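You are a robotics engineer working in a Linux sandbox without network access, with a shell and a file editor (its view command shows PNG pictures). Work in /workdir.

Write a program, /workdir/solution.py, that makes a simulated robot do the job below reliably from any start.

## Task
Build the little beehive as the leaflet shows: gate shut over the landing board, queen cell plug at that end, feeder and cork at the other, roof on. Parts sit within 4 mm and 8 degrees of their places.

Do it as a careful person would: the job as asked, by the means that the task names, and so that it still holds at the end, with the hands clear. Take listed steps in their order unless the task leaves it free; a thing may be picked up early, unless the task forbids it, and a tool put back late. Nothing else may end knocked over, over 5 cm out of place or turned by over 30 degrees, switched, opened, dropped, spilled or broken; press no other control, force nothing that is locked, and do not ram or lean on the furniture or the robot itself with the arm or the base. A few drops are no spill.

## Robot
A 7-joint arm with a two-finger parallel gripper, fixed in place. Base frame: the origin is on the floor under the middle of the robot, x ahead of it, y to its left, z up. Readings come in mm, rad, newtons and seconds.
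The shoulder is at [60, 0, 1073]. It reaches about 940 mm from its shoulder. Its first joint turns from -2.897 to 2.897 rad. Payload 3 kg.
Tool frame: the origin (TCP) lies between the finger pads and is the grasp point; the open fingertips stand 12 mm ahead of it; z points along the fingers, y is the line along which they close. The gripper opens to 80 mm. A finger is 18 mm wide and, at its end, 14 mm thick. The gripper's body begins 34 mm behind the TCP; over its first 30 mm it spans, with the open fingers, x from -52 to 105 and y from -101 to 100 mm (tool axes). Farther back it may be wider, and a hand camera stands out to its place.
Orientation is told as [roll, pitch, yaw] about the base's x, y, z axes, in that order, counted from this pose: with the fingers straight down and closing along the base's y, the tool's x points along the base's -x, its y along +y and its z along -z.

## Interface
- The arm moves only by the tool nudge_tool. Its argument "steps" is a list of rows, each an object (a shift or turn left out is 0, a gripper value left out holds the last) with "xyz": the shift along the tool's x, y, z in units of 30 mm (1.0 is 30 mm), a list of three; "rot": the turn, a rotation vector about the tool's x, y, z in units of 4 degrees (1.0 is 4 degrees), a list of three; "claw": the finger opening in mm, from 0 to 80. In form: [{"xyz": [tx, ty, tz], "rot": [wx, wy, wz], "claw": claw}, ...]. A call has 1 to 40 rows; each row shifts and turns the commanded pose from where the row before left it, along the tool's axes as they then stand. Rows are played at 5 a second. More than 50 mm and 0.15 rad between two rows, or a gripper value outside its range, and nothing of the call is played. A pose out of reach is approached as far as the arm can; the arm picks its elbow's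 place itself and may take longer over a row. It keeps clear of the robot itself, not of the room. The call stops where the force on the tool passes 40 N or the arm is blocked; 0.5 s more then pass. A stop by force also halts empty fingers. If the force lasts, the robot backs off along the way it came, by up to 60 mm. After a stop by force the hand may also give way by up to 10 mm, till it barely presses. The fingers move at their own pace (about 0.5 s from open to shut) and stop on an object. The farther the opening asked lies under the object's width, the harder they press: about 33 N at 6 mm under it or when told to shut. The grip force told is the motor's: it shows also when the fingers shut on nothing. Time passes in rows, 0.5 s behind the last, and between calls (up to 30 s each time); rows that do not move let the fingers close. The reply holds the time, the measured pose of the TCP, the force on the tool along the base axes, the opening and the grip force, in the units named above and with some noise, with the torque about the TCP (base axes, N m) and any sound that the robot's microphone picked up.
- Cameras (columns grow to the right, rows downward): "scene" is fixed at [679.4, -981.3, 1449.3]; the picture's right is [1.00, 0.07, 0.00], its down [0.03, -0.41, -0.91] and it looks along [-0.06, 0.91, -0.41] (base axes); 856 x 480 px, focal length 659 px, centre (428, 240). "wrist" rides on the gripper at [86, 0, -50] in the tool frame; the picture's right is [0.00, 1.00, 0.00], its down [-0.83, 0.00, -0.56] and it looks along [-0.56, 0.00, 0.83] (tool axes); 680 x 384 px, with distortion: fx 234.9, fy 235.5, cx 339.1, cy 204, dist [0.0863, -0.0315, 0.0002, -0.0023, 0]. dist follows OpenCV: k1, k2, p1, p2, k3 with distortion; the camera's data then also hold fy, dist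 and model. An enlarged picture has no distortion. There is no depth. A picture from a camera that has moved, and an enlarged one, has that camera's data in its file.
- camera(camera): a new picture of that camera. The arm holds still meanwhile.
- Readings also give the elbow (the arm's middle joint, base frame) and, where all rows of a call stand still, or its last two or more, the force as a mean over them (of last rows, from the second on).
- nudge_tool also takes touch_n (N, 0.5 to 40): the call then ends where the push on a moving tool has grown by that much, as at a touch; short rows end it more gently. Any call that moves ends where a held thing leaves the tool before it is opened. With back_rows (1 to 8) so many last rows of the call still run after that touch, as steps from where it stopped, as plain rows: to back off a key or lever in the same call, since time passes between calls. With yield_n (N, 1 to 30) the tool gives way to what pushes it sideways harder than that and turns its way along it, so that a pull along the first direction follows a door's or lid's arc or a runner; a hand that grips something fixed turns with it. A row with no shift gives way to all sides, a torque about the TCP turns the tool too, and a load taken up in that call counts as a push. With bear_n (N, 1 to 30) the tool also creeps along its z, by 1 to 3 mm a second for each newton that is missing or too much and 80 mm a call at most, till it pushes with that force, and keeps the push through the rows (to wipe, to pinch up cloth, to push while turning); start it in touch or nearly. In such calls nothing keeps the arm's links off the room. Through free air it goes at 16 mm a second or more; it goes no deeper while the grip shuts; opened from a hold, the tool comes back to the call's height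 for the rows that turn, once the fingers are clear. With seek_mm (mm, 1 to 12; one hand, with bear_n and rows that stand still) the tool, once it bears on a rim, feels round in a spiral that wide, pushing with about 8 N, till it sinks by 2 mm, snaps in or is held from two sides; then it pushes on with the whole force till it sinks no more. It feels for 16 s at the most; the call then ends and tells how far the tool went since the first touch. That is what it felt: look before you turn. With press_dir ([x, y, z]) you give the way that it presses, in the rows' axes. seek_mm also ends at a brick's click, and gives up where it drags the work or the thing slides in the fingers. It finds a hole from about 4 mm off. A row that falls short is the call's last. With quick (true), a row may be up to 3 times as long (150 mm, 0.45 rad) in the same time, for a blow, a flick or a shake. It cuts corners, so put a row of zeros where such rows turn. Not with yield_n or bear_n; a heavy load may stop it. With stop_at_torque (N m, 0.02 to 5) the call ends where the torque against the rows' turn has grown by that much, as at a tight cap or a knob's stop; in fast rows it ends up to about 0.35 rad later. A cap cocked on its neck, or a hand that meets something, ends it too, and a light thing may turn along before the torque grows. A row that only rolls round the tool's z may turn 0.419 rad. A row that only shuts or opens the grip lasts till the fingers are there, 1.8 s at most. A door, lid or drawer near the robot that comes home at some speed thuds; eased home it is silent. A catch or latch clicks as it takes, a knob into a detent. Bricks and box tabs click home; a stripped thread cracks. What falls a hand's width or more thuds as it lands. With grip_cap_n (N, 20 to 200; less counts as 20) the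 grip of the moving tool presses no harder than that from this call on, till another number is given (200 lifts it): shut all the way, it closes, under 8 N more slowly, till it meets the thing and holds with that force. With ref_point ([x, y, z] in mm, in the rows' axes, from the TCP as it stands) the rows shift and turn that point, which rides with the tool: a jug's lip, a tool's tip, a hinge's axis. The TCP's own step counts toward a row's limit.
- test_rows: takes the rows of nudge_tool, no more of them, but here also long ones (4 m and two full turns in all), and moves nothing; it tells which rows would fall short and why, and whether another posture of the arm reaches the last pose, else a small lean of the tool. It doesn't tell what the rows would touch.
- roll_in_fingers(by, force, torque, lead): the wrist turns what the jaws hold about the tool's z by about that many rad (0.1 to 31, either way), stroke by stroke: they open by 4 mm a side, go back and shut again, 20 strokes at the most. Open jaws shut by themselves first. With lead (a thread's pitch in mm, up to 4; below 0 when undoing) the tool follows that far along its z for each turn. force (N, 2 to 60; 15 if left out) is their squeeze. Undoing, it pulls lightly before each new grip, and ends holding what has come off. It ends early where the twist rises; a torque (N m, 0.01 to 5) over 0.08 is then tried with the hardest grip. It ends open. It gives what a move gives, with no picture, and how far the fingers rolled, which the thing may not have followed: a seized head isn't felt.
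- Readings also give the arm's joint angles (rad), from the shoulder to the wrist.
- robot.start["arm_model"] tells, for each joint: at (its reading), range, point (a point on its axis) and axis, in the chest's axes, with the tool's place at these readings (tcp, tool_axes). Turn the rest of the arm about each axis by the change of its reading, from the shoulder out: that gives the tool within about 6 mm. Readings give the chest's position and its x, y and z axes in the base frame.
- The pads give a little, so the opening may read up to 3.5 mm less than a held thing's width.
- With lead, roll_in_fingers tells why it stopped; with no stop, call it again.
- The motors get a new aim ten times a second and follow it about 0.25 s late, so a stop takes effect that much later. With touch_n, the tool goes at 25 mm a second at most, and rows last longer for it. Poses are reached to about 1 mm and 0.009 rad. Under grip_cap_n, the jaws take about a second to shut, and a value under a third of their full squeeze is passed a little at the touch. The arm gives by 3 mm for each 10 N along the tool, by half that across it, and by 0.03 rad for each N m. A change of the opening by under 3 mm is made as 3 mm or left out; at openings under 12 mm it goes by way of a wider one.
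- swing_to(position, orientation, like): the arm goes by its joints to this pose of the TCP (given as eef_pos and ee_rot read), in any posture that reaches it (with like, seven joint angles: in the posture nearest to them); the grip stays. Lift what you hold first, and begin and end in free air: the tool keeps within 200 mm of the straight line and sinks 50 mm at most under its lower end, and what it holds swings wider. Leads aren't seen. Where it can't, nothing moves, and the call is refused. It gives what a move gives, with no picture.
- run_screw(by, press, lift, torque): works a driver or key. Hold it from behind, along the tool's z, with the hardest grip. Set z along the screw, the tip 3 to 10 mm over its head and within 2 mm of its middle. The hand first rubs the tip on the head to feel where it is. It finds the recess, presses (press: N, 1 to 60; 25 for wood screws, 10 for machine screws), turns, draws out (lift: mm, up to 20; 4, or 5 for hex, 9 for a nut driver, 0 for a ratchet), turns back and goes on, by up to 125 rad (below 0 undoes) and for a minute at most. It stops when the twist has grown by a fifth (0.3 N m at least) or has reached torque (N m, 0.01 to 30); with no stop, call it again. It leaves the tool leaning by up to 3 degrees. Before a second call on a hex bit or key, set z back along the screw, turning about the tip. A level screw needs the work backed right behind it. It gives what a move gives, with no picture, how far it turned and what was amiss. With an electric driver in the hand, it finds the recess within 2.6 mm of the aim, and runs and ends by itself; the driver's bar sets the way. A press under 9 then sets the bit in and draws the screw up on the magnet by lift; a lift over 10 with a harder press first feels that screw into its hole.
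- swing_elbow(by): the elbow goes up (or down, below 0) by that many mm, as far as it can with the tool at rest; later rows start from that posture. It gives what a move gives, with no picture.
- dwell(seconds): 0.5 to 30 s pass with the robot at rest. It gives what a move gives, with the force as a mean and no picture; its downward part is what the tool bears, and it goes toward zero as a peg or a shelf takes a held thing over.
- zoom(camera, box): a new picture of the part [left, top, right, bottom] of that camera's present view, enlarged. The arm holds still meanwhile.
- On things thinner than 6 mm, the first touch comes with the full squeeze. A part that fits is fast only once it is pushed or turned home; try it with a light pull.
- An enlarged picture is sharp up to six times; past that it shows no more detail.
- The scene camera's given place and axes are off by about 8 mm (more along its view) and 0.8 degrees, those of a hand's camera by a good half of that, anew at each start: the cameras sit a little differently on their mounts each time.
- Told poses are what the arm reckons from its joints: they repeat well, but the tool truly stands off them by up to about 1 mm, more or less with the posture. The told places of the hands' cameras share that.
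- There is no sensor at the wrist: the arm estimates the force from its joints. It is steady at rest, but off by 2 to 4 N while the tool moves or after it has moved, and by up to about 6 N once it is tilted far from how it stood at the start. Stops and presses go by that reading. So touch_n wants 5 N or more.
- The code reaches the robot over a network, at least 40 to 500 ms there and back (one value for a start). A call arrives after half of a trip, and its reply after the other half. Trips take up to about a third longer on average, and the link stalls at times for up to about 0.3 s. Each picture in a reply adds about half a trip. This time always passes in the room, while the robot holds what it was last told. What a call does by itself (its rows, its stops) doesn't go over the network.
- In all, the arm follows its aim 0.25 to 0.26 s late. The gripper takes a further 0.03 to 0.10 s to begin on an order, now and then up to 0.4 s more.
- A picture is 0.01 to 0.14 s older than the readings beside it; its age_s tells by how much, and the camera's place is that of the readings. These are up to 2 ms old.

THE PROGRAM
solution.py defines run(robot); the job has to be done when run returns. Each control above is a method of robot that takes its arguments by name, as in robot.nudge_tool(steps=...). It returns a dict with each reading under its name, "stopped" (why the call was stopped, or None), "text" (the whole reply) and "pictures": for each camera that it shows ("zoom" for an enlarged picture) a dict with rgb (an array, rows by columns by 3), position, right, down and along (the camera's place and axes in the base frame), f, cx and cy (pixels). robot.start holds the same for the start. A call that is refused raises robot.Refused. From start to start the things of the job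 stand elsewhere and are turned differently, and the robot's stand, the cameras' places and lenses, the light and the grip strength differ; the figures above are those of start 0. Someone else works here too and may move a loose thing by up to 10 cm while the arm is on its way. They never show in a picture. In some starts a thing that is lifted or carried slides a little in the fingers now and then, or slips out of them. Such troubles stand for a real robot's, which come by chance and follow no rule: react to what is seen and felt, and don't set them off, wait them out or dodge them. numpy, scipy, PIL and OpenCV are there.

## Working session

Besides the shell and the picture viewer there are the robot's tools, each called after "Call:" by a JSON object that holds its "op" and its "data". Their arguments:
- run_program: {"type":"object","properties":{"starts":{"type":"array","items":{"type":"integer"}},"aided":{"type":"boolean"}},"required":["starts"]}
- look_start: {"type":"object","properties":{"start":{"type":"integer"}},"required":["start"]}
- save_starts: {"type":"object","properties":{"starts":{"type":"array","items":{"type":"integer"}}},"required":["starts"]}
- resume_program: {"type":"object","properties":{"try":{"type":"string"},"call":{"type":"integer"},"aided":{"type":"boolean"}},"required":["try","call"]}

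Start 0 reads:
time: 0.0
eef_pos: [117.3, 421.8, 1115.4]
ee_rot: [0.0, 0.0, 0.0]
ft_force: [0.0, 0.0, 0.0]
moment: [0.0, 0.0, 0.0]
finger_gap: 80.0
grasp_force: 0.1
joint angles: [1.319, -0.405, 0.105, 2.374, 0.045, 1.171, 1.398]
elbow: [39.0, -44.8, 1396.0]
chest position: [-0.0, -0.0, 1073.1]
chest axes: [[1.0, 0.0, 0.0], [0.0, 1.0, 0.0], [0.0, 0.0, 1.0]]
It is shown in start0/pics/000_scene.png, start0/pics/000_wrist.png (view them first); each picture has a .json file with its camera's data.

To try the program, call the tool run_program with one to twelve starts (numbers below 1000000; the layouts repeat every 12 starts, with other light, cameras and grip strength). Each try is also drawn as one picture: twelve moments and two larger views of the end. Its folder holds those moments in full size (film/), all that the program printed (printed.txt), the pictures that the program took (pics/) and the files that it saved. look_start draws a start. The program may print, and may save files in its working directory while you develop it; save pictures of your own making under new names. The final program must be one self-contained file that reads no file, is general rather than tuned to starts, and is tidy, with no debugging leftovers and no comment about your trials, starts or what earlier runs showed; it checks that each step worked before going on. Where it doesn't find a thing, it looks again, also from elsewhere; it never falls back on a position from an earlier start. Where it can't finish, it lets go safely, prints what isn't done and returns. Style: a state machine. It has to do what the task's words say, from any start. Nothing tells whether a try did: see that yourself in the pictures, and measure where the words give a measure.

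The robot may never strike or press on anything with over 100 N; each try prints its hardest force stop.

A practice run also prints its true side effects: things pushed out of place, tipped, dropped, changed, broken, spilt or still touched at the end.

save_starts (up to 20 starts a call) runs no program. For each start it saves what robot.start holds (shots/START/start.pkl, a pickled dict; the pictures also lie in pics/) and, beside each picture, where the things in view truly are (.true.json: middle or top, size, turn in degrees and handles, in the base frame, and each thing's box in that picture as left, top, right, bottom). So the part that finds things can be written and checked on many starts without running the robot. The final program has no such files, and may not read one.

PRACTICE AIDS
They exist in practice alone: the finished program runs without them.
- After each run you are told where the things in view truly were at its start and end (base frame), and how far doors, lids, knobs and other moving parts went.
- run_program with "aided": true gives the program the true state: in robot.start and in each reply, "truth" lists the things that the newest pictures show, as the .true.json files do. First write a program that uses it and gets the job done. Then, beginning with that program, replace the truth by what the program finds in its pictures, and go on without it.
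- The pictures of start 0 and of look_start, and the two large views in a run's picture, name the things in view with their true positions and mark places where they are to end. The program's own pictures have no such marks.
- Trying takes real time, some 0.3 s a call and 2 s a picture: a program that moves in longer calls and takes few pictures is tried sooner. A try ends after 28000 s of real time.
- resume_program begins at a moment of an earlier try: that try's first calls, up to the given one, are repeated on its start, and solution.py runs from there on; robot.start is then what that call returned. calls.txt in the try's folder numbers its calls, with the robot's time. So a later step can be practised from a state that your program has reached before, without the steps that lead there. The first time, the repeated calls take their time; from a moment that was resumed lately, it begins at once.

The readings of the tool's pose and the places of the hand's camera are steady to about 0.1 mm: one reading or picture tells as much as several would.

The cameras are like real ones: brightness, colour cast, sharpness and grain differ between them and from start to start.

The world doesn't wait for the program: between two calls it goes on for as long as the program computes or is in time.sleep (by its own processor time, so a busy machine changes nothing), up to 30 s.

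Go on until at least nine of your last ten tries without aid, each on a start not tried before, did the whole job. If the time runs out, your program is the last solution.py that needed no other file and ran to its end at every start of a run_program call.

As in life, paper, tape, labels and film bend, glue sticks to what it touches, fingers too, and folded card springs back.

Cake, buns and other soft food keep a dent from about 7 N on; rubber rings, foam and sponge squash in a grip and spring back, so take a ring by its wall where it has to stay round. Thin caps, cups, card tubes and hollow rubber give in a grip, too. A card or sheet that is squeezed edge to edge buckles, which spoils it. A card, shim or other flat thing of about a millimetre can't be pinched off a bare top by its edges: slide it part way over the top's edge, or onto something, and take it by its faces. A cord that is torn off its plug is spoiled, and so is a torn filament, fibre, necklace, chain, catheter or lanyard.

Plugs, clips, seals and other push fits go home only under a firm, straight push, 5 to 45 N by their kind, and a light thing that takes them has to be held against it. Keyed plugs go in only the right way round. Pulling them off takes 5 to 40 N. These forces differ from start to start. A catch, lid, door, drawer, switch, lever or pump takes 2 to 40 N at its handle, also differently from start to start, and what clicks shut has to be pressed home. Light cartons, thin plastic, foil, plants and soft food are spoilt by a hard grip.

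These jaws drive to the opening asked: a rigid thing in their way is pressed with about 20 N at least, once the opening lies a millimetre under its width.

```bash
cd /workdir; ls -laR . | head -50; cat start0/pics/*.json; nproc; free -g; python3 -V
```

```text
.:
total 16
drwxr-xr-x  4 agent agent 4096 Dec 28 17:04 .
drwxr-xr-x 22 root  root  4096 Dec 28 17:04 ..
drwxr-xr-x  2 agent agent 4096 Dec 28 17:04 pics
drwxr-xr-x  3 agent agent 4096 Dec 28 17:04 start0

./pics:
total 8
drwxr-xr-x 2 agent agent 4096 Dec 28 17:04 .
drwxr-xr-x 4 agent agent 4096 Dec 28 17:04 ..

./start0:
total 12
drwxr-xr-x 3 agent agent 4096 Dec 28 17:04 .
drwxr-xr-x 4 agent agent 4096 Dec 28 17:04 ..
drwxr-xr-x 2 agent agent 4096 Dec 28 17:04 pics

./start0/pics:
total 956
drwxr-xr-x 2 agent agent   4096 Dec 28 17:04 .
drwxr-xr-x 3 agent agent   4096 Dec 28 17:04 ..
-rw-r--r-- 1 agent agent    195 Jan  1  1970 000_scene.json
-rw-r--r-- 1 agent agent 582781 Jan  1  1970 000_scene.png
-rw-r--r-- 1 agent agent    271 Jan  1  1970 000_wrist.json
-rw-r--r-- 1 agent agent 375921 Jan  1  1970 000_wrist.png
{"position": [679.4, -981.3, 1449.3], "right": [0.9978, 0.0662, 0.0], "down": [0.0269, -0.405, -0.9139], "along": [-0.0605, 0.9119, -0.4059], "f": 659.4, "cx": 428.0, "cy": 240.0, "age_s": 0.039}{"position": [30.8, 421.4, 1165.0], "right": [-0.0006, 1.0, -0.0001], "down": [0.8272, 0.0005, 0.5619], "along": [0.5619, 0.0002, -0.8272], "f": 234.9, "cx": 339.1, "cy": 204.0, "fy": 235.5, "dist": [0.0863, -0.0315, 0.0002, -0.0023, 0], "model": "radial", "age_s": 0.04}2
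               total        used        free      shared  buff/cache   available
Mem:               3           0           3           0           0           3
Swap:              0           0           0
Python 3.13.15
```

View /workdir/start0/pics/000_scene.png

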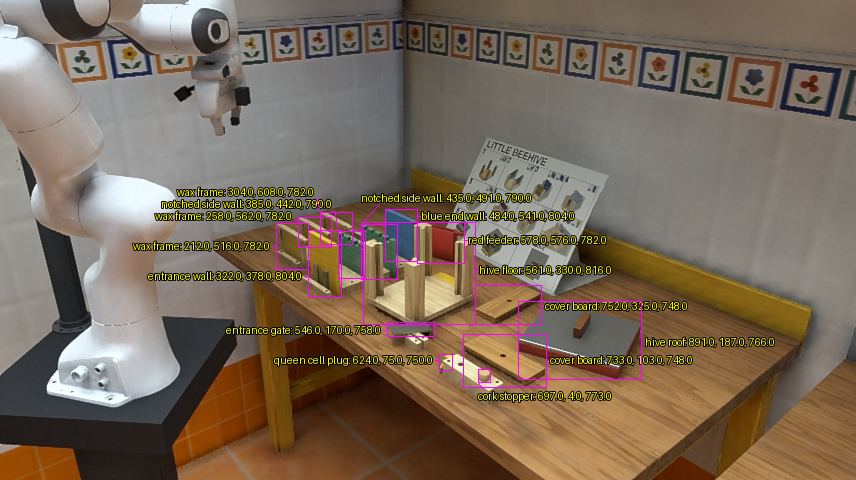

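View /workdir/start0/pics/000_wrist.png

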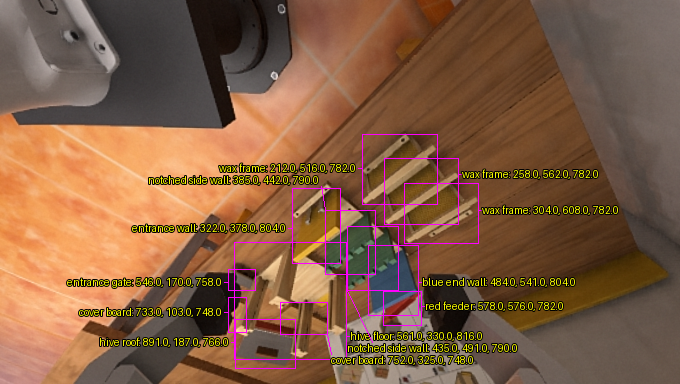

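Call:
{"op": "save_starts", "data": {"starts": [0,1,2,3,4,5,6,7,8,9,10,11]}}

```text
shots/0: start.pkl, pics/000_scene.true.json, pics/000_wrist.true.json
shots/1: start.pkl, pics/000_scene.true.json, pics/000_wrist.true.json
shots/2: start.pkl, pics/000_scene.true.json, pics/000_wrist.true.json
shots/3: start.pkl, pics/000_scene.true.json, pics/000_wrist.true.json
shots/4: start.pkl, pics/000_scene.true.json, pics/000_wrist.true.json
shots/5: start.pkl, pics/000_scene.true.json, pics/000_wrist.true.json
shots/6: start.pkl, pics/000_scene.true.json, pics/000_wrist.true.json
shots/7: start.pkl, pics/000_scene.true.json, pics/000_wrist.true.json
shots/8: start.pkl, pics/000_scene.true.json, pics/000_wrist.true.json
shots/9: start.pkl, pics/000_scene.true.json, pics/000_wrist.true.json
shots/10: start.pkl, pics/000_scene.true.json, pics/000_wrist.true.json
shots/11: start.pkl, pics/000_scene.true.json, pics/000_wrist.true.json
```

Call:
{"op": "look_start", "data": {"start": 1}}

```text
time: 0.0
eef_pos: [339.3, 346.4, 1087.0]
ee_rot: [0.0, 0.0, 0.002]
ft_force: [0.0, 0.0, 0.0]
moment: [0.0, 0.0, 0.0]
finger_gap: 80.0
grasp_force: 0.1
joint angles: [0.887, -0.321, 0.005, 2.374, 0.002, 1.089, 0.89]
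elbow: [46.1, -15.9, 1399.0]
chest position: [0.5, -0.1, 1073.1]
chest axes: [[1.0, 0.0, 0.0], [0.0, 1.0, 0.0], [0.0, 0.0, 1.0]]
pictures: runs/002_start1/pics/000_scene.png, runs/002_start1/pics/000_wrist.png
```

```bash
cd /workdir; ls -R shots/0 runs; cat shots/0/pics/000_scene.true.json; echo; python3 -c "
import pickle
d=pickle.load(open('shots/0/start.pkl','rb'))
for k,v in d.items():
    if k=='pictures':
        for c,p in v.items(): print(c,{a:(b.shape if hasattr(b,'shape') and len(b.shape)>1 else b) for a,b in p.items()})
    else: print(k,v)
"; pip list 2>/dev/null
```

```text
runs:
002_start1

runs/002_start1:
pics

runs/002_start1/pics:
000_scene.json
000_scene.png
000_wrist.json
000_wrist.png

shots/0:
pics
start.pkl

shots/0/pics:
000_scene.json
000_scene.png
000_scene.true.json
000_wrist.json
000_wrist.png
000_wrist.true.json
{"time_s": 0.0, "things": [{"name": "hive floor", "centre": [561.0, 330.0, 816.0], "size": [162.0, 208.0, 152.0], "yaw": 138.0, "tilt": 0, "foot_top_z": [740.0, 892.0], "box": [363, 222, 475, 324]}, {"name": "notched side wall", "centre": [385.0, 442.0, 790.0], "size": [129.0, 11.0, 100.0], "yaw": -45.0, "tilt": 0, "foot_top_z": [740.0, 840.0], "box": [338, 231, 365, 278]}, {"name": "notched side wall", "centre": [435.0, 491.0, 790.0], "size": [129.0, 11.0, 100.0], "yaw": -45.0, "tilt": 0, "foot_top_z": [740.0, 840.0], "box": [361, 224, 397, 279]}, {"name": "blue end wall", "centre": [484.0, 541.0, 804.0], "size": [113.0, 11.0, 128.0], "yaw": -45.0, "tilt": 0, "foot_top_z": [740.0, 868.0], "box": [385, 209, 417, 261]}, {"name": "entrance wall", "centre": [322.0, 378.0, 804.0], "size": [113.0, 20.0, 128.0], "yaw": -45.0, "tilt": 0, "foot_top_z": [740.0, 868.0], "box": [308, 230, 341, 297]}, {"name": "wax frame", "centre": [212.0, 516.0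, 782.0], "size": [142.0, 14.0, 84.0], "yaw": -45.0, "tilt": 0, "foot_top_z": [740.0, 824.0], "box": [276, 223, 308, 269]}, {"name": "wax frame", "centre": [258.0, 562.0, 782.0], "size": [142.0, 14.0, 84.0], "yaw": -45.0, "tilt": 0, "foot_top_z": [740.0, 824.0], "box": [298, 217, 331, 247]}, {"name": "wax frame", "centre": [304.0, 608.0, 782.0], "size": [142.0, 14.0, 84.0], "yaw": -45.0, "tilt": 0, "foot_top_z": [740.0, 824.0], "box": [320, 212, 352, 244]}, {"name": "red feeder", "centre": [578.0, 576.0, 782.0], "size": [142.0, 20.0, 84.0], "yaw": 152.0, "tilt": 0, "foot_top_z": [740.0, 824.0], "box": [417, 222, 464, 263]}, {"name": "entrance gate", "centre": [546.0, 170.0, 758.0], "size": [36.0, 20.0, 90.0], "yaw": 125.0, "tilt": 101, "foot_top_z": [739.0, 777.0], "box": [387, 322, 434, 336]}, {"name": "cover board", "centre": [752.0, 325.0, 748.0], "size": [161.0, 57.0, 16.0], "yaw": 49.0, "tilt": 0, "foot_top_z": [740.0, 756.0], "box": [475, 285, 541, 324]}, {"name": "cover board", "centre": [733.0, 103.0, 748.0], "size": [161.0, 57.0, 16.0], "yaw": -43.0, "tilt": 0, "foot_top_z": [740.0, 756.0], "box": [463, 334, 546, 387]}, {"name": "queen cell plug", "centre": [624.0, 75.0, 750.0], "size": [20.0, 20.0, 42.0], "yaw": 152.0, "tilt": 90, "foot_top_z": [740.0, 760.0], "box": [439, 354, 452, 370]}, {"name": "cork stopper", "centre": [697.0, 4.0, 773.0], "size": [21.0, 21.0, 22.0], "yaw": -45.0, "tilt": 0, "foot_top_z": [762.0, 784.0], "box": [478, 369, 490, 382]}, {"name": "hive roof", "centre": [891.0, 187.0, 766.0], "size": [181.0, 197.0, 53.0], "yaw": -114.0, "tilt": 0, "foot_top_z": [740.0, 793.0], "box": [518, 301, 641, 379]}]}
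stopped None
text time: 0.0
eef_pos: [117.3, 421.8, 1115.4]
ee_rot: [0.0, 0.0, 0.0]
ft_force: [0.0, 0.0, 0.0]
moment: [0.0, 0.0, 0.0]
finger_gap: 80.0
grasp_force: 0.1
joint angles: [1.319, -0.405, 0.105, 2.374, 0.045, 1.171, 1.398]
elbow: [39.0, -44.8, 1396.0]
chest position: [-0.0, -0.0, 1073.1]
chest axes: [[1.0, 0.0, 0.0], [0.0, 1.0, 0.0], [0.0, 0.0, 1.0]]
time 0.0
eef_pos [117.3, 421.8, 1115.4]
ee_rot [0.0, 0.0, 0.0]
ft_force [0.0, 0.0, 0.0]
moment [0.0, 0.0, 0.0]
finger_gap 80.0
grasp_force 0.1
joint angles [1.319, -0.405, 0.105, 2.374, 0.045, 1.171, 1.398]
elbow [39.0, -44.8, 1396.0]
chest position [-0.0, -0.0, 1073.1]
chest axes [[1.0, 0.0, 0.0], [0.0, 1.0, 0.0], [0.0, 0.0, 1.0]]
scene {'position': array([ 679.4, -981.3, 1449.3]), 'right': array([0.9978, 0.0662, 0.    ]), 'down': array([ 0.0269, -0.405 , -0.9139]), 'along': array([-0.0605,  0.9119, -0.4059]), 'f': 659.4, 'cx': 428.0, 'cy': 240.0, 'age_s': 0.039, 'rgb': (480, 856, 3)}
wrist {'position': array([  30.8,  421.4, 1165. ]), 'right': array([-6.e-04,  1.e+00, -1.e-04]), 'down': array([8.272e-01, 5.000e-04, 5.619e-01]), 'along': array([ 5.619e-01,  2.000e-04, -8.272e-01]), 'f': 234.9, 'cx': 339.1, 'cy': 204.0, 'fy': 235.5, 'dist': array([ 0.0863, -0.0315,  0.0002, -0.0023,  0.    ]), 'model': 'radial', 'age_s': 0.04, 'rgb': (384, 680, 3)}
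arm_model {'at': [1.31929, -0.40492, 0.10489, 2.374, 0.04468, 1.17164, 1.39766], 'range': [[-2.86234, 2.86234], [-1.72788, 1.72788], [-2.86234, 2.86234], [0.10472, 3.03687], [-2.86234, 2.86234], [-0.57596, 3.12414], [-3.64774, 2.07694]], 'point': [[60.0, 0.0, 0.0], [60.0, 0.0, 0.0], [29.0, -120.5, 290.5], [39.4, -45.4, 322.8], [102.0, 335.3, 249.2], [102.0, 335.3, 249.2], [117.1, 421.9, 142.1]], 'axis': [[0.0, 0.0, 1.0], [-0.9685, 0.2489, 0.0], [-0.098, -0.3815, 0.9192], [-0.9872, 0.1544, -0.0412], [0.1582, 0.9074, -0.3894], [-0.9852, 0.1717, -0.0001], [0.0, -0.0008, -1.0]], 'slides': [False, False, False, False, False, False, False], 'tcp': [117.1, 421.9, 42.1], 'tool_axes': [[-1.0, -0.0007, 0.0], [-0.0007, 1.0, -0.0008], [0.0, -0.0008, -1.0]]}
```

View /workdir/runs/002_start1/pics/000_scene.png

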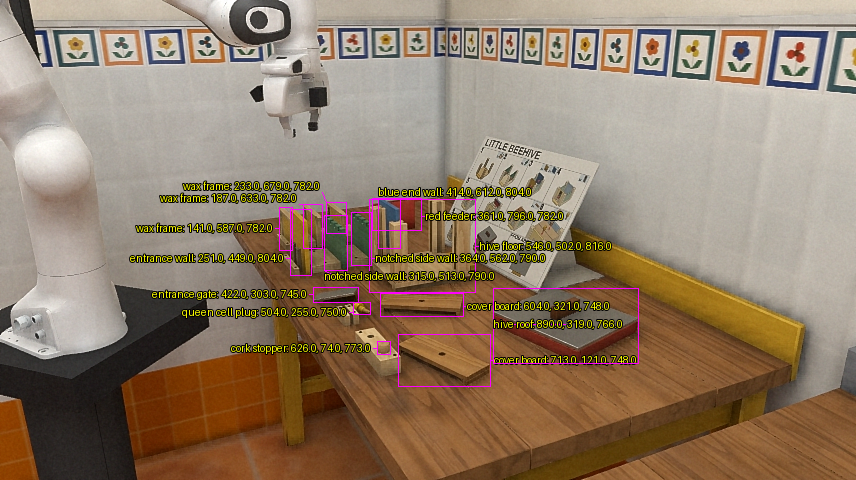

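```bash
cd /workdir; python3 -c "
import json,pickle
for s in range(12):
    d=pickle.load(open(f'shots/{s}/start.pkl','rb'))
    print('==',s,d['eef_pos'],d['ee_rot'],d['chest position'],d['scene']['position'],d['scene']['along'],d['scene']['f'],d['wrist']['f'],d['wrist']['position'])
    T={}
    for c in ('scene','wrist'):
        for t in json.load(open(f'shots/{s}/pics/000_{c}.true.json'))['things']:
            T[(t['name'],tuple(t['centre']))]=t
    for t in T.values(): print('  ',t['name'],t['centre'],t['size'],t['yaw'],t['tilt'],t['foot_top_z'], [k for k in t if k not in ('name','centre','size','yaw','tilt','foot_top_z','box')] or '')
"; python3 -c "
from PIL import Image
for k in range(3):
    W=Image.new('RGB',(856*2,480*2))
    for i in range(4):
        W.paste(Image.open(f'/workdir/shots/{k*4+i}/pics/000_scene.png'),(856*(i%2),480*(i//2)))
    W.save(f'/tmp/sc{k}.png')
"; python3 -c "import scipy,cv2,numpy,PIL;print(scipy.__version__,cv2.__version__,numpy.__version__,PIL.__version__)"; python3 -c "import matplotlib"; python3 -c "import torch"; python3 -c "import sklearn"; which gcc g++ cc
```

```text
1.16.1 4.12.0 2.3.5 12.3.0Traceback (most recent call last):
  File "<string>", line 5, in <module>
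    print('==',s,d['eef_pos'],d['ee_rot'],d['chest position'],d['scene']['position'],d['scene']['along'],d['scene']['f'],d['wrist']['f'],d['wrist']['position'])
                                                              ~^^^^^^^^^
KeyError: 'scene'
Traceback (most recent call last):
  File "<string>", line 1, in <module>
    import matplotlib
ModuleNotFoundError: No module named 'matplotlib'
Traceback (most recent call last):
  File "<string>", line 1, in <module>
    import torch
ModuleNotFoundError: No module named 'torch'
Traceback (most recent call last):
  File "<string>", line 1, in <module>
    import sklearn
ModuleNotFoundError: No module named 'sklearn'
which: no gcc in (/usr/local/sbin:/usr/local/bin:/usr/sbin:/usr/bin:/sbin:/bin)
which: no g++ in (/usr/local/sbin:/usr/local/bin:/usr/sbin:/usr/bin:/sbin:/bin)
which: no cc in (/usr/local/sbin:/usr/local/bin:/usr/sbin:/usr/bin:/sbin:/bin)
```

View /tmp/sc0.png

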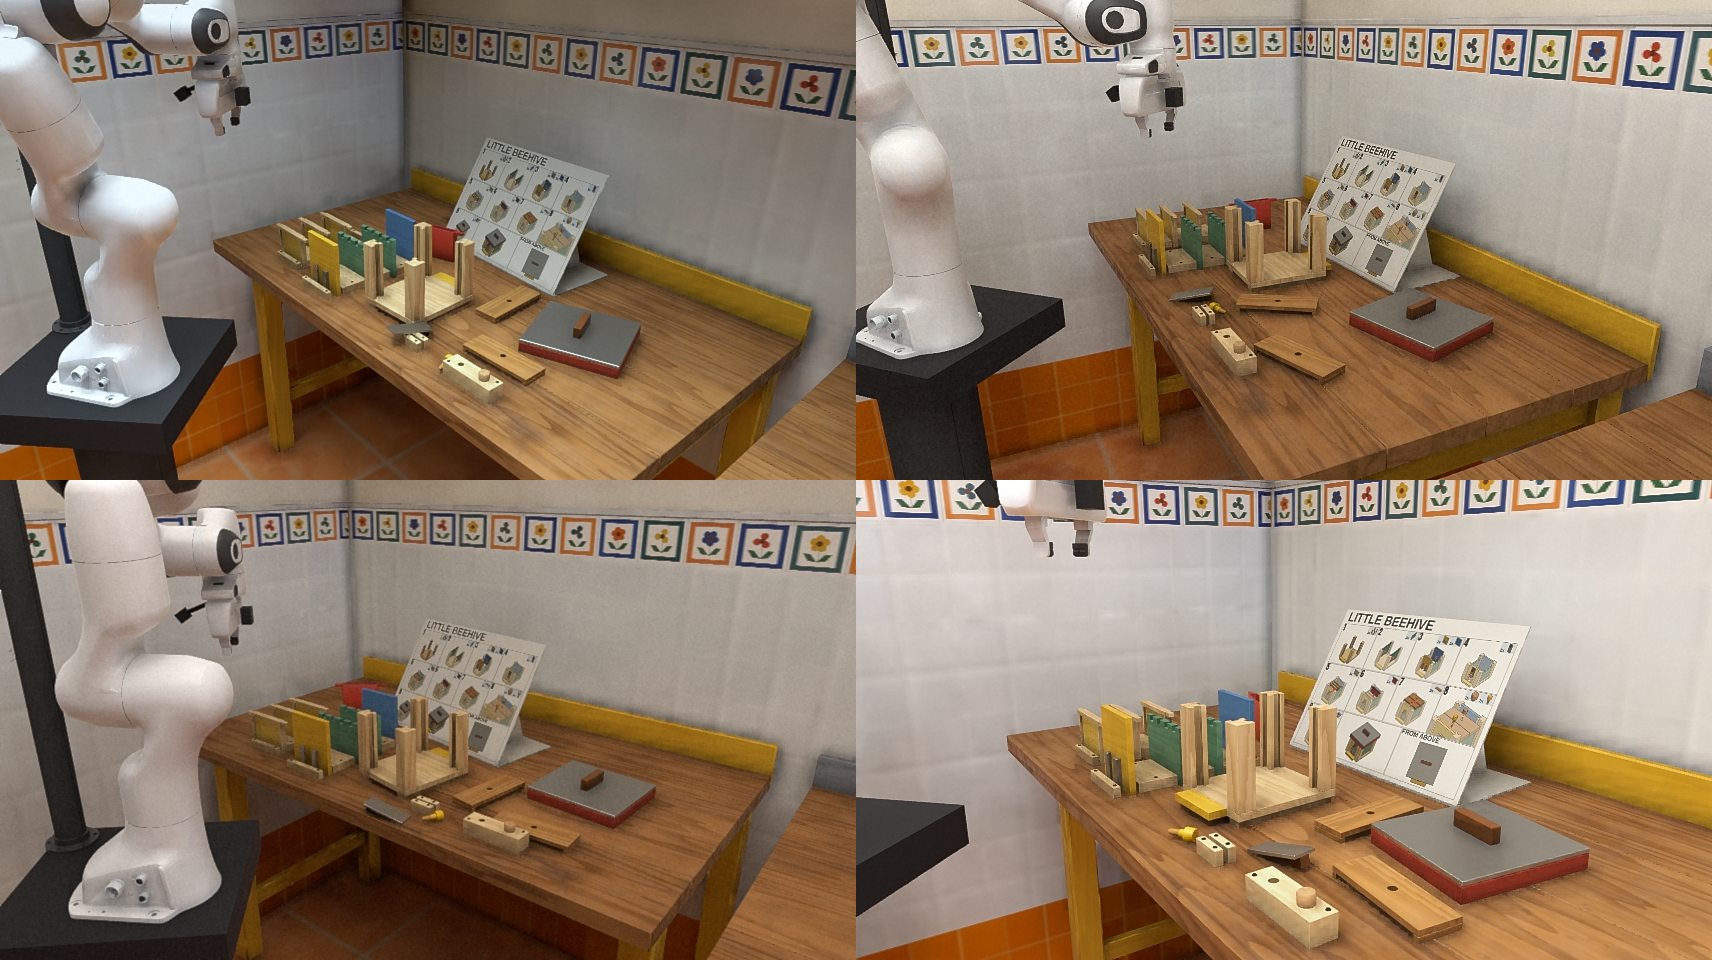

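View /tmp/sc1.png

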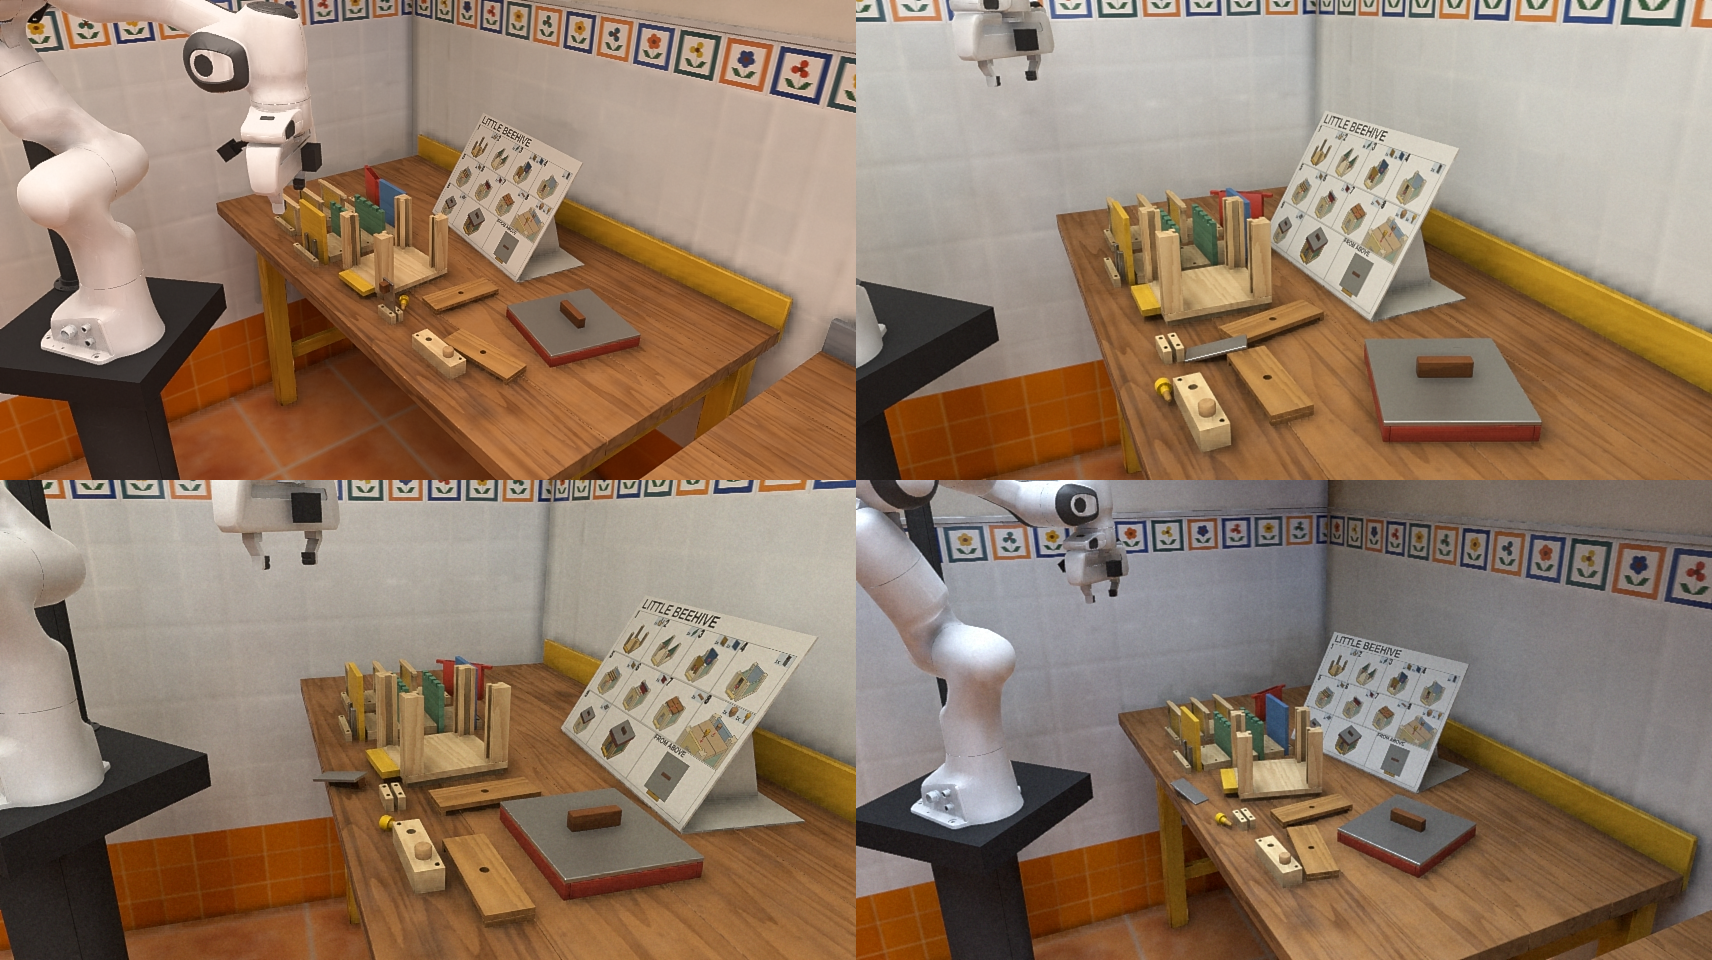

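View /tmp/sc2.png

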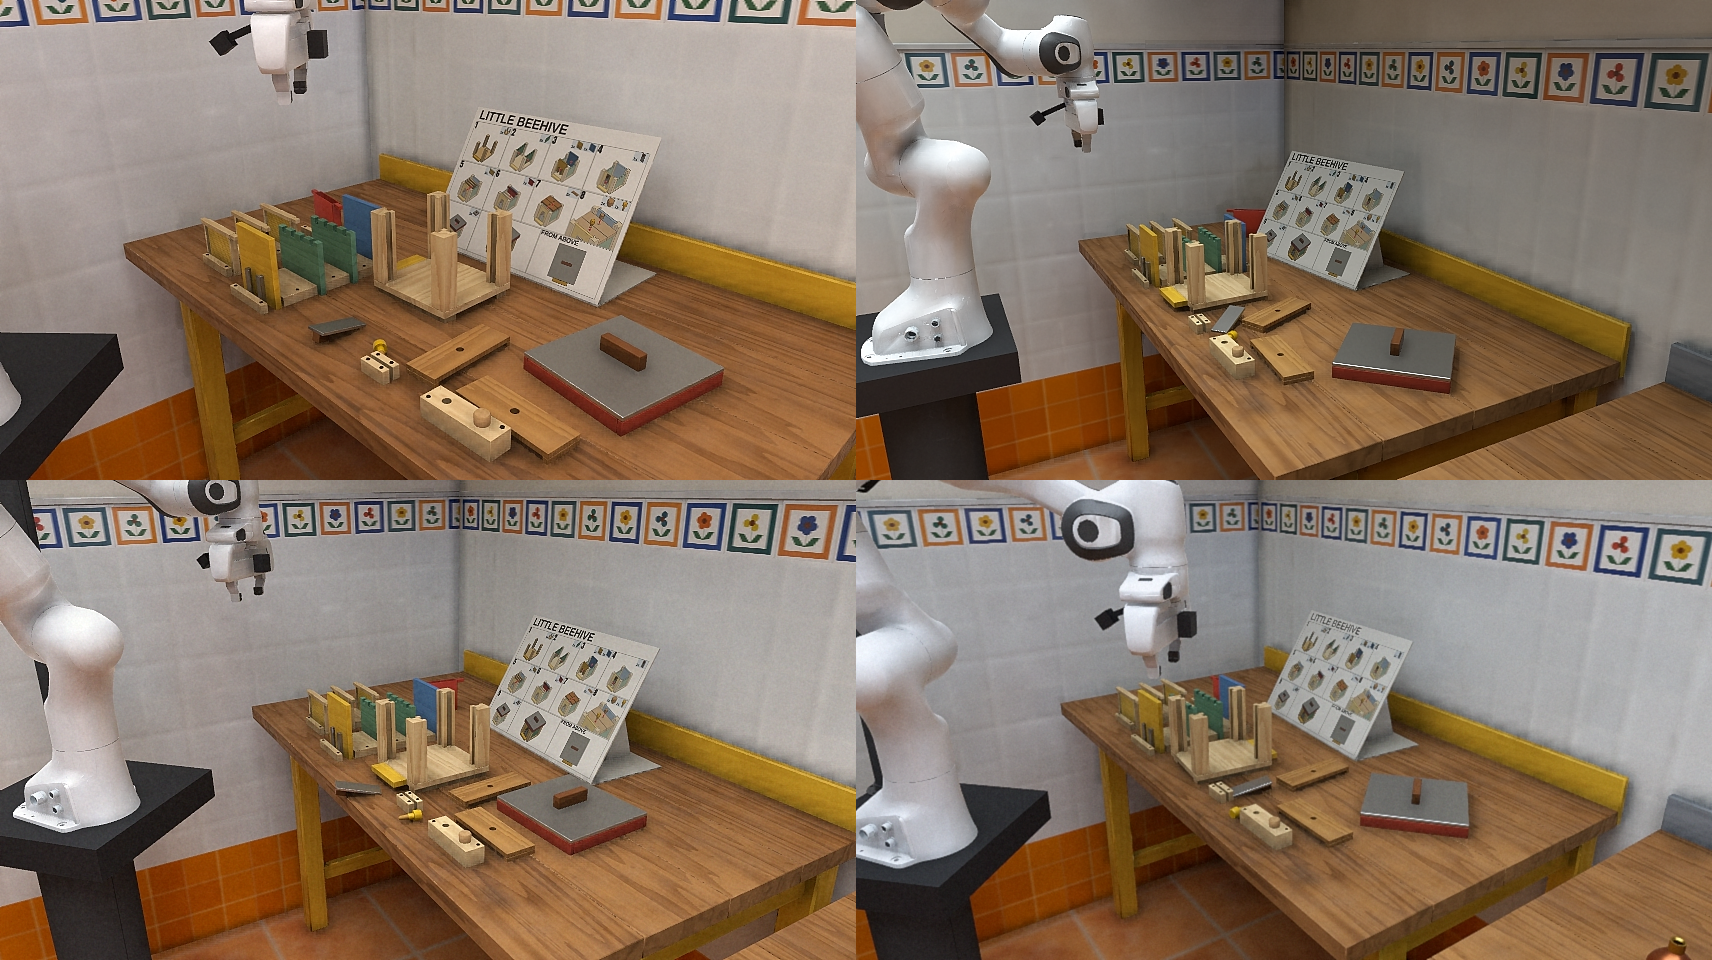

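```bash
cd /workdir; python3 -c "
import json,pickle
for s in range(12):
    d=pickle.load(open(f'shots/{s}/start.pkl','rb'))
    P=d['pictures']
    print('==',s,d['eef_pos'],d['ee_rot'],d['chest position'],P['scene']['position'],P['scene']['along'],P['scene']['f'],P['wrist']['f'],P['wrist']['position']-d['eef_pos'],P['wrist']['along'],P['wrist']['dist'],P['wrist']['rgb'].shape)
    T={}
    for c in ('scene','wrist'):
        for t in json.load(open(f'shots/{s}/pics/000_{c}.true.json'))['things']:
            T[(t['name'],tuple(t['centre']))]=t
    for t in T.values(): print('  ',t['name'],*[int(x) for x in t['centre']],'yaw',t['yaw'],'tilt',t['tilt'],t['foot_top_z'] if t['name'] in ('entrance gate','queen cell plug','hive floor') else '', [k for k in t if k not in ('name','centre','size','yaw','tilt','foot_top_z','box')] or '')
"
```

```text
== 0 [117.3, 421.8, 1115.4] [0.0, 0.0, 0.0] [-0.0, -0.0, 1073.1] [ 679.4 -981.3 1449.3] [-0.0605  0.9119 -0.4059] 659.4 234.9 [-86.5  -0.4  49.6] [ 5.619e-01  2.000e-04 -8.272e-01] [ 0.0863 -0.0315  0.0002 -0.0023  0.    ] (384, 680, 3)
   hive floor 561 330 816 yaw 138.0 tilt 0 [740.0, 892.0] 
   notched side wall 385 442 790 yaw -45.0 tilt 0  
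   notched side wall 435 491 790 yaw -45.0 tilt 0  
   blue end wall 484 541 804 yaw -45.0 tilt 0  
   entrance wall 322 378 804 yaw -45.0 tilt 0  
   wax frame 212 516 782 yaw -45.0 tilt 0  
   wax frame 258 562 782 yaw -45.0 tilt 0  
   wax frame 304 608 782 yaw -45.0 tilt 0  
   red feeder 578 576 782 yaw 152.0 tilt 0  
   entrance gate 546 170 758 yaw 125.0 tilt 101 [739.0, 777.0] 
   cover board 752 325 748 yaw 49.0 tilt 0  
   cover board 733 103 748 yaw -43.0 tilt 0  
   queen cell plug 624 75 750 yaw 152.0 tilt 90 [740.0, 760.0] 
   cork stopper 697 4 773 yaw -45.0 tilt 0  
   hive roof 891 187 766 yaw -114.0 tilt 0  
== 1 [339.3, 346.4, 1087.0] [0.0, 0.0, 0.002] [0.5, -0.1, 1073.1] [1022.5 -832.1 1293.9] [-0.3102  0.8997 -0.307 ] 659.4 234.9 [-86.4   0.5  49.6] [ 5.632e-01  8.000e-04 -8.263e-01] [ 0.0863 -0.0315  0.0002 -0.0023  0.    ] (384, 680, 3)
   hive floor 546 502 816 yaw 133.0 tilt 0 [740.0, 892.0] 
   notched side wall 315 513 790 yaw -45.0 tilt 0  
   notched side wall 364 562 790 yaw -45.0 tilt 0  
   blue end wall 414 612 804 yaw -45.0 tilt 0  
   entrance wall 251 449 804 yaw -45.0 tilt 0  
   wax frame 141 587 782 yaw -45.0 tilt 0  
   wax frame 187 633 782 yaw -45.0 tilt 0  
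   wax frame 233 679 782 yaw -45.0 tilt 0  
   red feeder 361 796 782 yaw 46.0 tilt 0  
   entrance gate 422 303 745 yaw 102.0 tilt 77 [725.0, 765.0] 
   cover board 604 321 748 yaw 12.0 tilt 0  
   cover board 713 121 748 yaw -25.0 tilt 0  
   queen cell plug 504 255 750 yaw -117.0 tilt 90 [740.0, 760.0] 
   cork stopper 626 74 773 yaw -45.0 tilt 0  
   hive roof 890 319 766 yaw -120.0 tilt 0  
== 2 [88.6, 503.4, 1023.2] [0.0, 0.0, 0.0] [0.1, -0.1, 1073.1] [ 370.  -950.9 1371. ] [ 0.0876  0.9355 -0.3424] 659.4 234.9 [-86.5   0.2  49.8] [ 0.5618 -0.0021 -0.8273] [ 0.0863 -0.0315  0.0002 -0.0023  0.    ] (384, 680, 3)
   hive floor 491 392 816 yaw 125.0 tilt 0 [740.0, 892.0] 
   notched side wall 315 513 790 yaw -45.0 tilt 0  
   notched side wall 364 562 790 yaw -45.0 tilt 0  
   blue end wall 414 612 804 yaw -45.0 tilt 0  
   entrance wall 251 449 804 yaw -45.0 tilt 0  
   wax frame 141 587 782 yaw -45.0 tilt 0  
   wax frame 187 633 782 yaw -45.0 tilt 0  
   wax frame 233 679 782 yaw -45.0 tilt 0  
   red feeder 367 839 782 yaw 175.0 tilt 0  
   entrance gate 410 208 745 yaw -123.0 tilt 77 [725.0, 765.0] 
   cover board 629 274 748 yaw -144.0 tilt 0  
   cover board 680 106 748 yaw 138.0 tilt 0  
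   queen cell plug 497 175 750 yaw 105.0 tilt 90 [740.0, 760.0] 
   cork stopper 626 74 773 yaw -45.0 tilt 0  
   hive roof 836 241 766 yaw 42.0 tilt 0  
== 3 [388.5, 168.1, 1124.2] [0.001, 0.0, 0.0] [-0.1, -0.1, 1072.9] [ 819.9 -640.1 1117.4] [-0.169   0.9538 -0.2484] 659.4 234.9 [-85.5   0.2  49.4] [ 0.5631  0.001  -0.8265] [ 0.0863 -0.0315  0.0002 -0.0023  0.    ] (384, 680, 3)
   hive floor 593 309 816 yaw -43.0 tilt 0 [740.0, 892.0] 
   notched side wall 421 407 790 yaw -45.0 tilt 0  
   notched side wall 470 456 790 yaw -45.0 tilt 0  
   blue end wall 520 506 804 yaw -45.0 tilt 0  
   entrance wall 357 343 804 yaw -45.0 tilt 0  
   wax frame 247 481 782 yaw -45.0 tilt 0  
   wax frame 293 527 782 yaw -45.0 tilt 0  
   wax frame 339 573 782 yaw -45.0 tilt 0  
   red feeder 521 683 782 yaw -63.0 tilt 0  
   entrance gate 676 123 745 yaw 54.0 tilt 77 [725.0, 765.0] 
   cover board 780 259 748 yaw 47.0 tilt 0  
   cover board 817 43 748 yaw -52.0 tilt 0  
   queen cell plug 534 156 750 yaw 77.0 tilt 90 [740.0, 760.0] 
   cork stopper 732 -32 773 yaw -45.0 tilt 0  
   hive roof 917 177 766 yaw -54.0 tilt 0  
== 4 [440.1, -38.4, 1088.9] [0.0, 0.0, 0.0] [0.1, -0.1, 1073.2] [ 806.6 -955.9 1501.8] [-0.134   0.8832 -0.4495] 659.4 234.9 [-86.7   0.   49.9] [ 5.623e-01 -7.000e-04 -8.269e-01] [ 0.0863 -0.0315  0.0002 -0.0023  0.    ] (384, 680, 3)
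   hive floor 522 311 816 yaw -43.0 tilt 0 [740.0, 892.0] 
   notched side wall 385 442 790 yaw -45.0 tilt 0  
   notched side wall 435 491 790 yaw -45.0 tilt 0  
   blue end wall 484 541 804 yaw -45.0 tilt 0  
   entrance wall 322 378 804 yaw -45.0 tilt 0  
   wax frame 212 516 782 yaw -45.0 tilt 0  
   wax frame 258 562 782 yaw -45.0 tilt 0  
   wax frame 304 608 782 yaw -45.0 tilt 0  
   red feeder 389 726 782 yaw 120.0 tilt 0  
   entrance gate 552 142 785 yaw -45.0 tilt 2 [739.0, 830.0] 
   cover board 693 244 748 yaw 40.0 tilt 0  
   cover board 758 42 748 yaw -37.0 tilt 0  
   queen cell plug 578 189 750 yaw -175.0 tilt 90 [740.0, 760.0] 
   cork stopper 697 4 773 yaw -45.0 tilt 0  
   hive roof 924 161 766 yaw -60.0 tilt 0  
== 5 [96.7, 405.3, 1097.3] [-0.002, 0.0, 0.0] [-0.0, 0.1, 1073.1] [ 994.2 -541.2 1226. ] [-0.3504  0.874  -0.3367] 659.4 234.9 [-86.6  -0.7  49.7] [ 0.5617 -0.0022 -0.8274] [ 0.0863 -0.0315  0.0002 -0.0023  0.    ] (384, 680, 3)
   hive floor 471 363 816 yaw -46.0 tilt 0 [740.0, 892.0] 
   notched side wall 350 477 790 yaw -45.0 tilt 0  
   notched side wall 400 527 790 yaw -45.0 tilt 0  
   blue end wall 449 576 804 yaw -45.0 tilt 0  
   entrance wall 286 414 804 yaw -45.0 tilt 0  
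   wax frame 177 552 782 yaw -45.0 tilt 0  
   wax frame 223 598 782 yaw -45.0 tilt 0  
   wax frame 269 643 782 yaw -45.0 tilt 0  
   red feeder 381 735 782 yaw -171.0 tilt 0  
   entrance gate 589 206 745 yaw 115.0 tilt 77 [725.0, 765.0] 
   cover board 630 315 748 yaw 58.0 tilt 0  
   cover board 688 156 748 yaw -45.0 tilt 0  
   queen cell plug 575 85 750 yaw -136.0 tilt 90 [740.0, 760.0] 
   cork stopper 661 39 773 yaw -45.0 tilt 0  
   hive roof 905 221 766 yaw 21.0 tilt 0  
== 6 [428.4, 170.6, 1094.4] [0.0, 0.002, 0.0] [-0.1, -0.0, 1073.0] [1010.  -445.9 1150.9] [-0.4698  0.8225 -0.3205] 598.3 234.9 [-86.3   0.6  49.8] [ 0.5607  0.0015 -0.828 ] [ 0.0863 -0.0315  0.0002 -0.0023  0.    ] (384, 680, 3)
   hive floor 538 376 816 yaw -39.0 tilt 0 [740.0, 892.0] 
   notched side wall 385 513 790 yaw -45.0 tilt 0  
   notched side wall 435 562 790 yaw -45.0 tilt 0  
   blue end wall 484 612 804 yaw -45.0 tilt 0  
   entrance wall 322 449 804 yaw -45.0 tilt 0  
   wax frame 212 587 782 yaw -45.0 tilt 0  
   wax frame 258 633 782 yaw -45.0 tilt 0  
   wax frame 304 679 782 yaw -45.0 tilt 0  
   red feeder 400 771 782 yaw -179.0 tilt 0  
   entrance gate 449 237 745 yaw 88.0 tilt 77 [725.0, 765.0] 
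   cover board 674 297 748 yaw 48.0 tilt 0  
   cover board 762 104 748 yaw -45.0 tilt 0  
   queen cell plug 609 148 750 yaw -95.0 tilt 90 [740.0, 760.0] 
   cork stopper 697 74 773 yaw -45.0 tilt 0  
   hive roof 851 246 766 yaw 45.0 tilt 0  
== 7 [120.0, 391.0, 1125.4] [0.0, 0.0, 0.0] [0.1, 0.1, 1073.1] [1056.3 -944.3 1386.5] [-0.3165  0.8778 -0.3595] 659.4 234.9 [-86.8   0.7  49.7] [ 0.5621 -0.0016 -0.8271] [ 0.0863 -0.0315  0.0002 -0.0023  0.    ] (384, 680, 3)
   hive floor 576 298 816 yaw -61.0 tilt 0 [740.0, 892.0] 
   notched side wall 421 407 790 yaw -45.0 tilt 0  
   notched side wall 470 456 790 yaw -45.0 tilt 0  
   blue end wall 520 506 804 yaw -45.0 tilt 0  
   entrance wall 357 343 804 yaw -45.0 tilt 0  
   wax frame 247 481 782 yaw -45.0 tilt 0  
   wax frame 293 527 782 yaw -45.0 tilt 0  
   wax frame 339 573 782 yaw -45.0 tilt 0  
   red feeder 420 707 782 yaw -109.0 tilt 0  
   entrance gate 433 188 745 yaw -115.0 tilt 77 [725.0, 765.0] 
   cover board 708 199 748 yaw 47.0 tilt 0  
   cover board 754 49 748 yaw -58.0 tilt 0  
   queen cell plug 560 97 750 yaw -119.0 tilt 90 [740.0, 760.0] 
   cork stopper 732 -32 773 yaw -45.0 tilt 0  
   hive roof 907 164 766 yaw 156.0 tilt 0  
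== 8 [465.2, 273.3, 1112.6] [0.002, -0.002, 0.0] [-0.1, -0.0, 1072.8] [ 700.9 -686.5 1255.7] [-0.0555  0.9266 -0.372 ] 659.4 234.9 [-86.   -0.5  49.7] [ 5.644e-01 -3.000e-04 -8.255e-01] [ 0.0863 -0.0315  0.0002 -0.0023  0.    ] (384, 680, 3)
   hive floor 663 384 816 yaw -134.0 tilt 0 [740.0, 892.0] 
   notched side wall 421 407 790 yaw -45.0 tilt 0  
   notched side wall 470 456 790 yaw -45.0 tilt 0  
   blue end wall 520 506 804 yaw -45.0 tilt 0  
   entrance wall 357 343 804 yaw -45.0 tilt 0  
   wax frame 247 481 782 yaw -45.0 tilt 0  
   wax frame 293 527 782 yaw -45.0 tilt 0  
   wax frame 339 573 782 yaw -45.0 tilt 0  
   red feeder 419 663 782 yaw 125.0 tilt 0  
   entrance gate 513 227 745 yaw -40.0 tilt 77 [725.0, 765.0] 
   cover board 706 157 748 yaw 47.0 tilt 0  
   cover board 774 11 748 yaw -49.0 tilt 0  
   queen cell plug 591 157 750 yaw -166.0 tilt 90 [740.0, 760.0] 
   cork stopper 732 -32 773 yaw -45.0 tilt 0  
   hive roof 928 114 766 yaw -55.0 tilt 0  
== 9 [383.9, 245.0, 1066.8] [0.0, 0.0, 0.002] [0.0, 0.0, 1072.9] [   73.8 -1349.8  1281.1] [ 0.4507  0.8448 -0.2883] 659.4 234.9 [-86.3   0.4  49.5] [ 0.5635  0.0009 -0.8261] [ 0.0863 -0.0315  0.0002 -0.0023  0.    ] (384, 680, 3)
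   hive floor 586 -35 816 yaw -89.0 tilt 0 [740.0, 892.0] 
   notched side wall 585 140 790 yaw -90.0 tilt 0  
   notched side wall 655 140 790 yaw -90.0 tilt 0  
   blue end wall 725 140 804 yaw -90.0 tilt 0  
   entrance wall 495 140 804 yaw -90.0 tilt 0  
   wax frame 515 315 782 yaw -90.0 tilt 0  
   wax frame 580 315 782 yaw -90.0 tilt 0  
   wax frame 645 315 782 yaw -90.0 tilt 0  
   red feeder 878 373 782 yaw -34.0 tilt 0  
   entrance gate 561 -196 745 yaw 130.0 tilt 77 [725.0, 765.0] 
   cover board 665 -212 748 yaw 24.0 tilt 0  
   cover board 575 -397 748 yaw -95.0 tilt 0  
   queen cell plug 523 -280 750 yaw 121.0 tilt 90 [740.0, 760.0] 
   cork stopper 495 -390 773 yaw -90.0 tilt 0  
   hive roof 759 -495 766 yaw 45.0 tilt 0  
== 10 [206.7, 363.1, 1099.9] [0.0, 0.0, 0.0] [-0.1, 0.1, 1073.1] [ 958.7 -922.1 1318.7] [-0.2472  0.911  -0.3301] 659.4 234.9 [-86.9   0.5  49.5] [ 5.625e-01 -8.000e-04 -8.269e-01] [ 0.0863 -0.0315  0.0002 -0.0023  0.    ] (384, 680, 3)
   hive floor 618 310 816 yaw -44.0 tilt 0 [740.0, 892.0] 
   notched side wall 456 442 790 yaw -45.0 tilt 0  
   notched side wall 506 491 790 yaw -45.0 tilt 0  
   blue end wall 555 541 804 yaw -45.0 tilt 0  
   entrance wall 392 378 804 yaw -45.0 tilt 0  
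   wax frame 283 516 782 yaw -45.0 tilt 0  
   wax frame 329 562 782 yaw -45.0 tilt 0  
   wax frame 375 608 782 yaw -45.0 tilt 0  
   red feeder 543 712 782 yaw -143.0 tilt 0  
   entrance gate 511 184 745 yaw -64.0 tilt 77 [725.0, 765.0] 
   cover board 765 247 748 yaw 48.0 tilt 0  
   cover board 799 79 748 yaw -45.0 tilt 0  
   queen cell plug 645 98 750 yaw 123.0 tilt 90 [740.0, 760.0] 
   cork stopper 767 4 773 yaw -45.0 tilt 0  
   hive roof 922 180 766 yaw 47.0 tilt 0  
== 11 [488.0, 71.1, 1074.9] [0.0, 0.0, 0.003] [-0.2, -0.1, 1073.0] [ 846.5 -899.2 1363.7] [-0.1597  0.9264 -0.3409] 659.4 234.9 [-86.4   0.1  49.6] [ 5.616e-01 -3.000e-04 -8.274e-01] [ 0.0863 -0.0315  0.0002 -0.0023  0.    ] (384, 680, 3)
   hive floor 491 423 816 yaw 128.0 tilt 0 [740.0, 892.0] 
   notched side wall 350 548 790 yaw -45.0 tilt 0  
   notched side wall 400 598 790 yaw -45.0 tilt 0  
   blue end wall 449 647 804 yaw -45.0 tilt 0  
   entrance wall 286 484 804 yaw -45.0 tilt 0  
   wax frame 177 622 782 yaw -45.0 tilt 0  
   wax frame 223 668 782 yaw -45.0 tilt 0  
   wax frame 269 714 782 yaw -45.0 tilt 0  
   red feeder 398 769 782 yaw 137.0 tilt 0  
   entrance gate 576 292 745 yaw 117.0 tilt 77 [725.0, 765.0] 
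   cover board 696 382 748 yaw 48.0 tilt 0  
   cover board 723 175 748 yaw -45.0 tilt 0  
   queen cell plug 578 191 750 yaw -31.0 tilt 90 [740.0, 760.0] 
   cork stopper 661 110 773 yaw -45.0 tilt 0  
   hive roof 913 274 766 yaw 87.0 tilt 0  
```

```bash
cd /workdir; cat > solution.py <<'E'
def run(robot):
    for box in ([430,120,690,330],[470,125,590,205],[560,135,680,215],[450,180,570,255],[545,190,665,280],[430,235,640,325],
                [210,195,420,330],[310,200,500,360],[300,325,480,470],[450,300,750,460],[305,335,400,395],[380,340,480,400]):
        r=robot.zoom(camera='scene',box=box)
        print(r['pictures']['zoom']['rgb'].shape, r['pictures']['zoom']['f'])
    print(r['text'])
E
```

```text
(no output)
```

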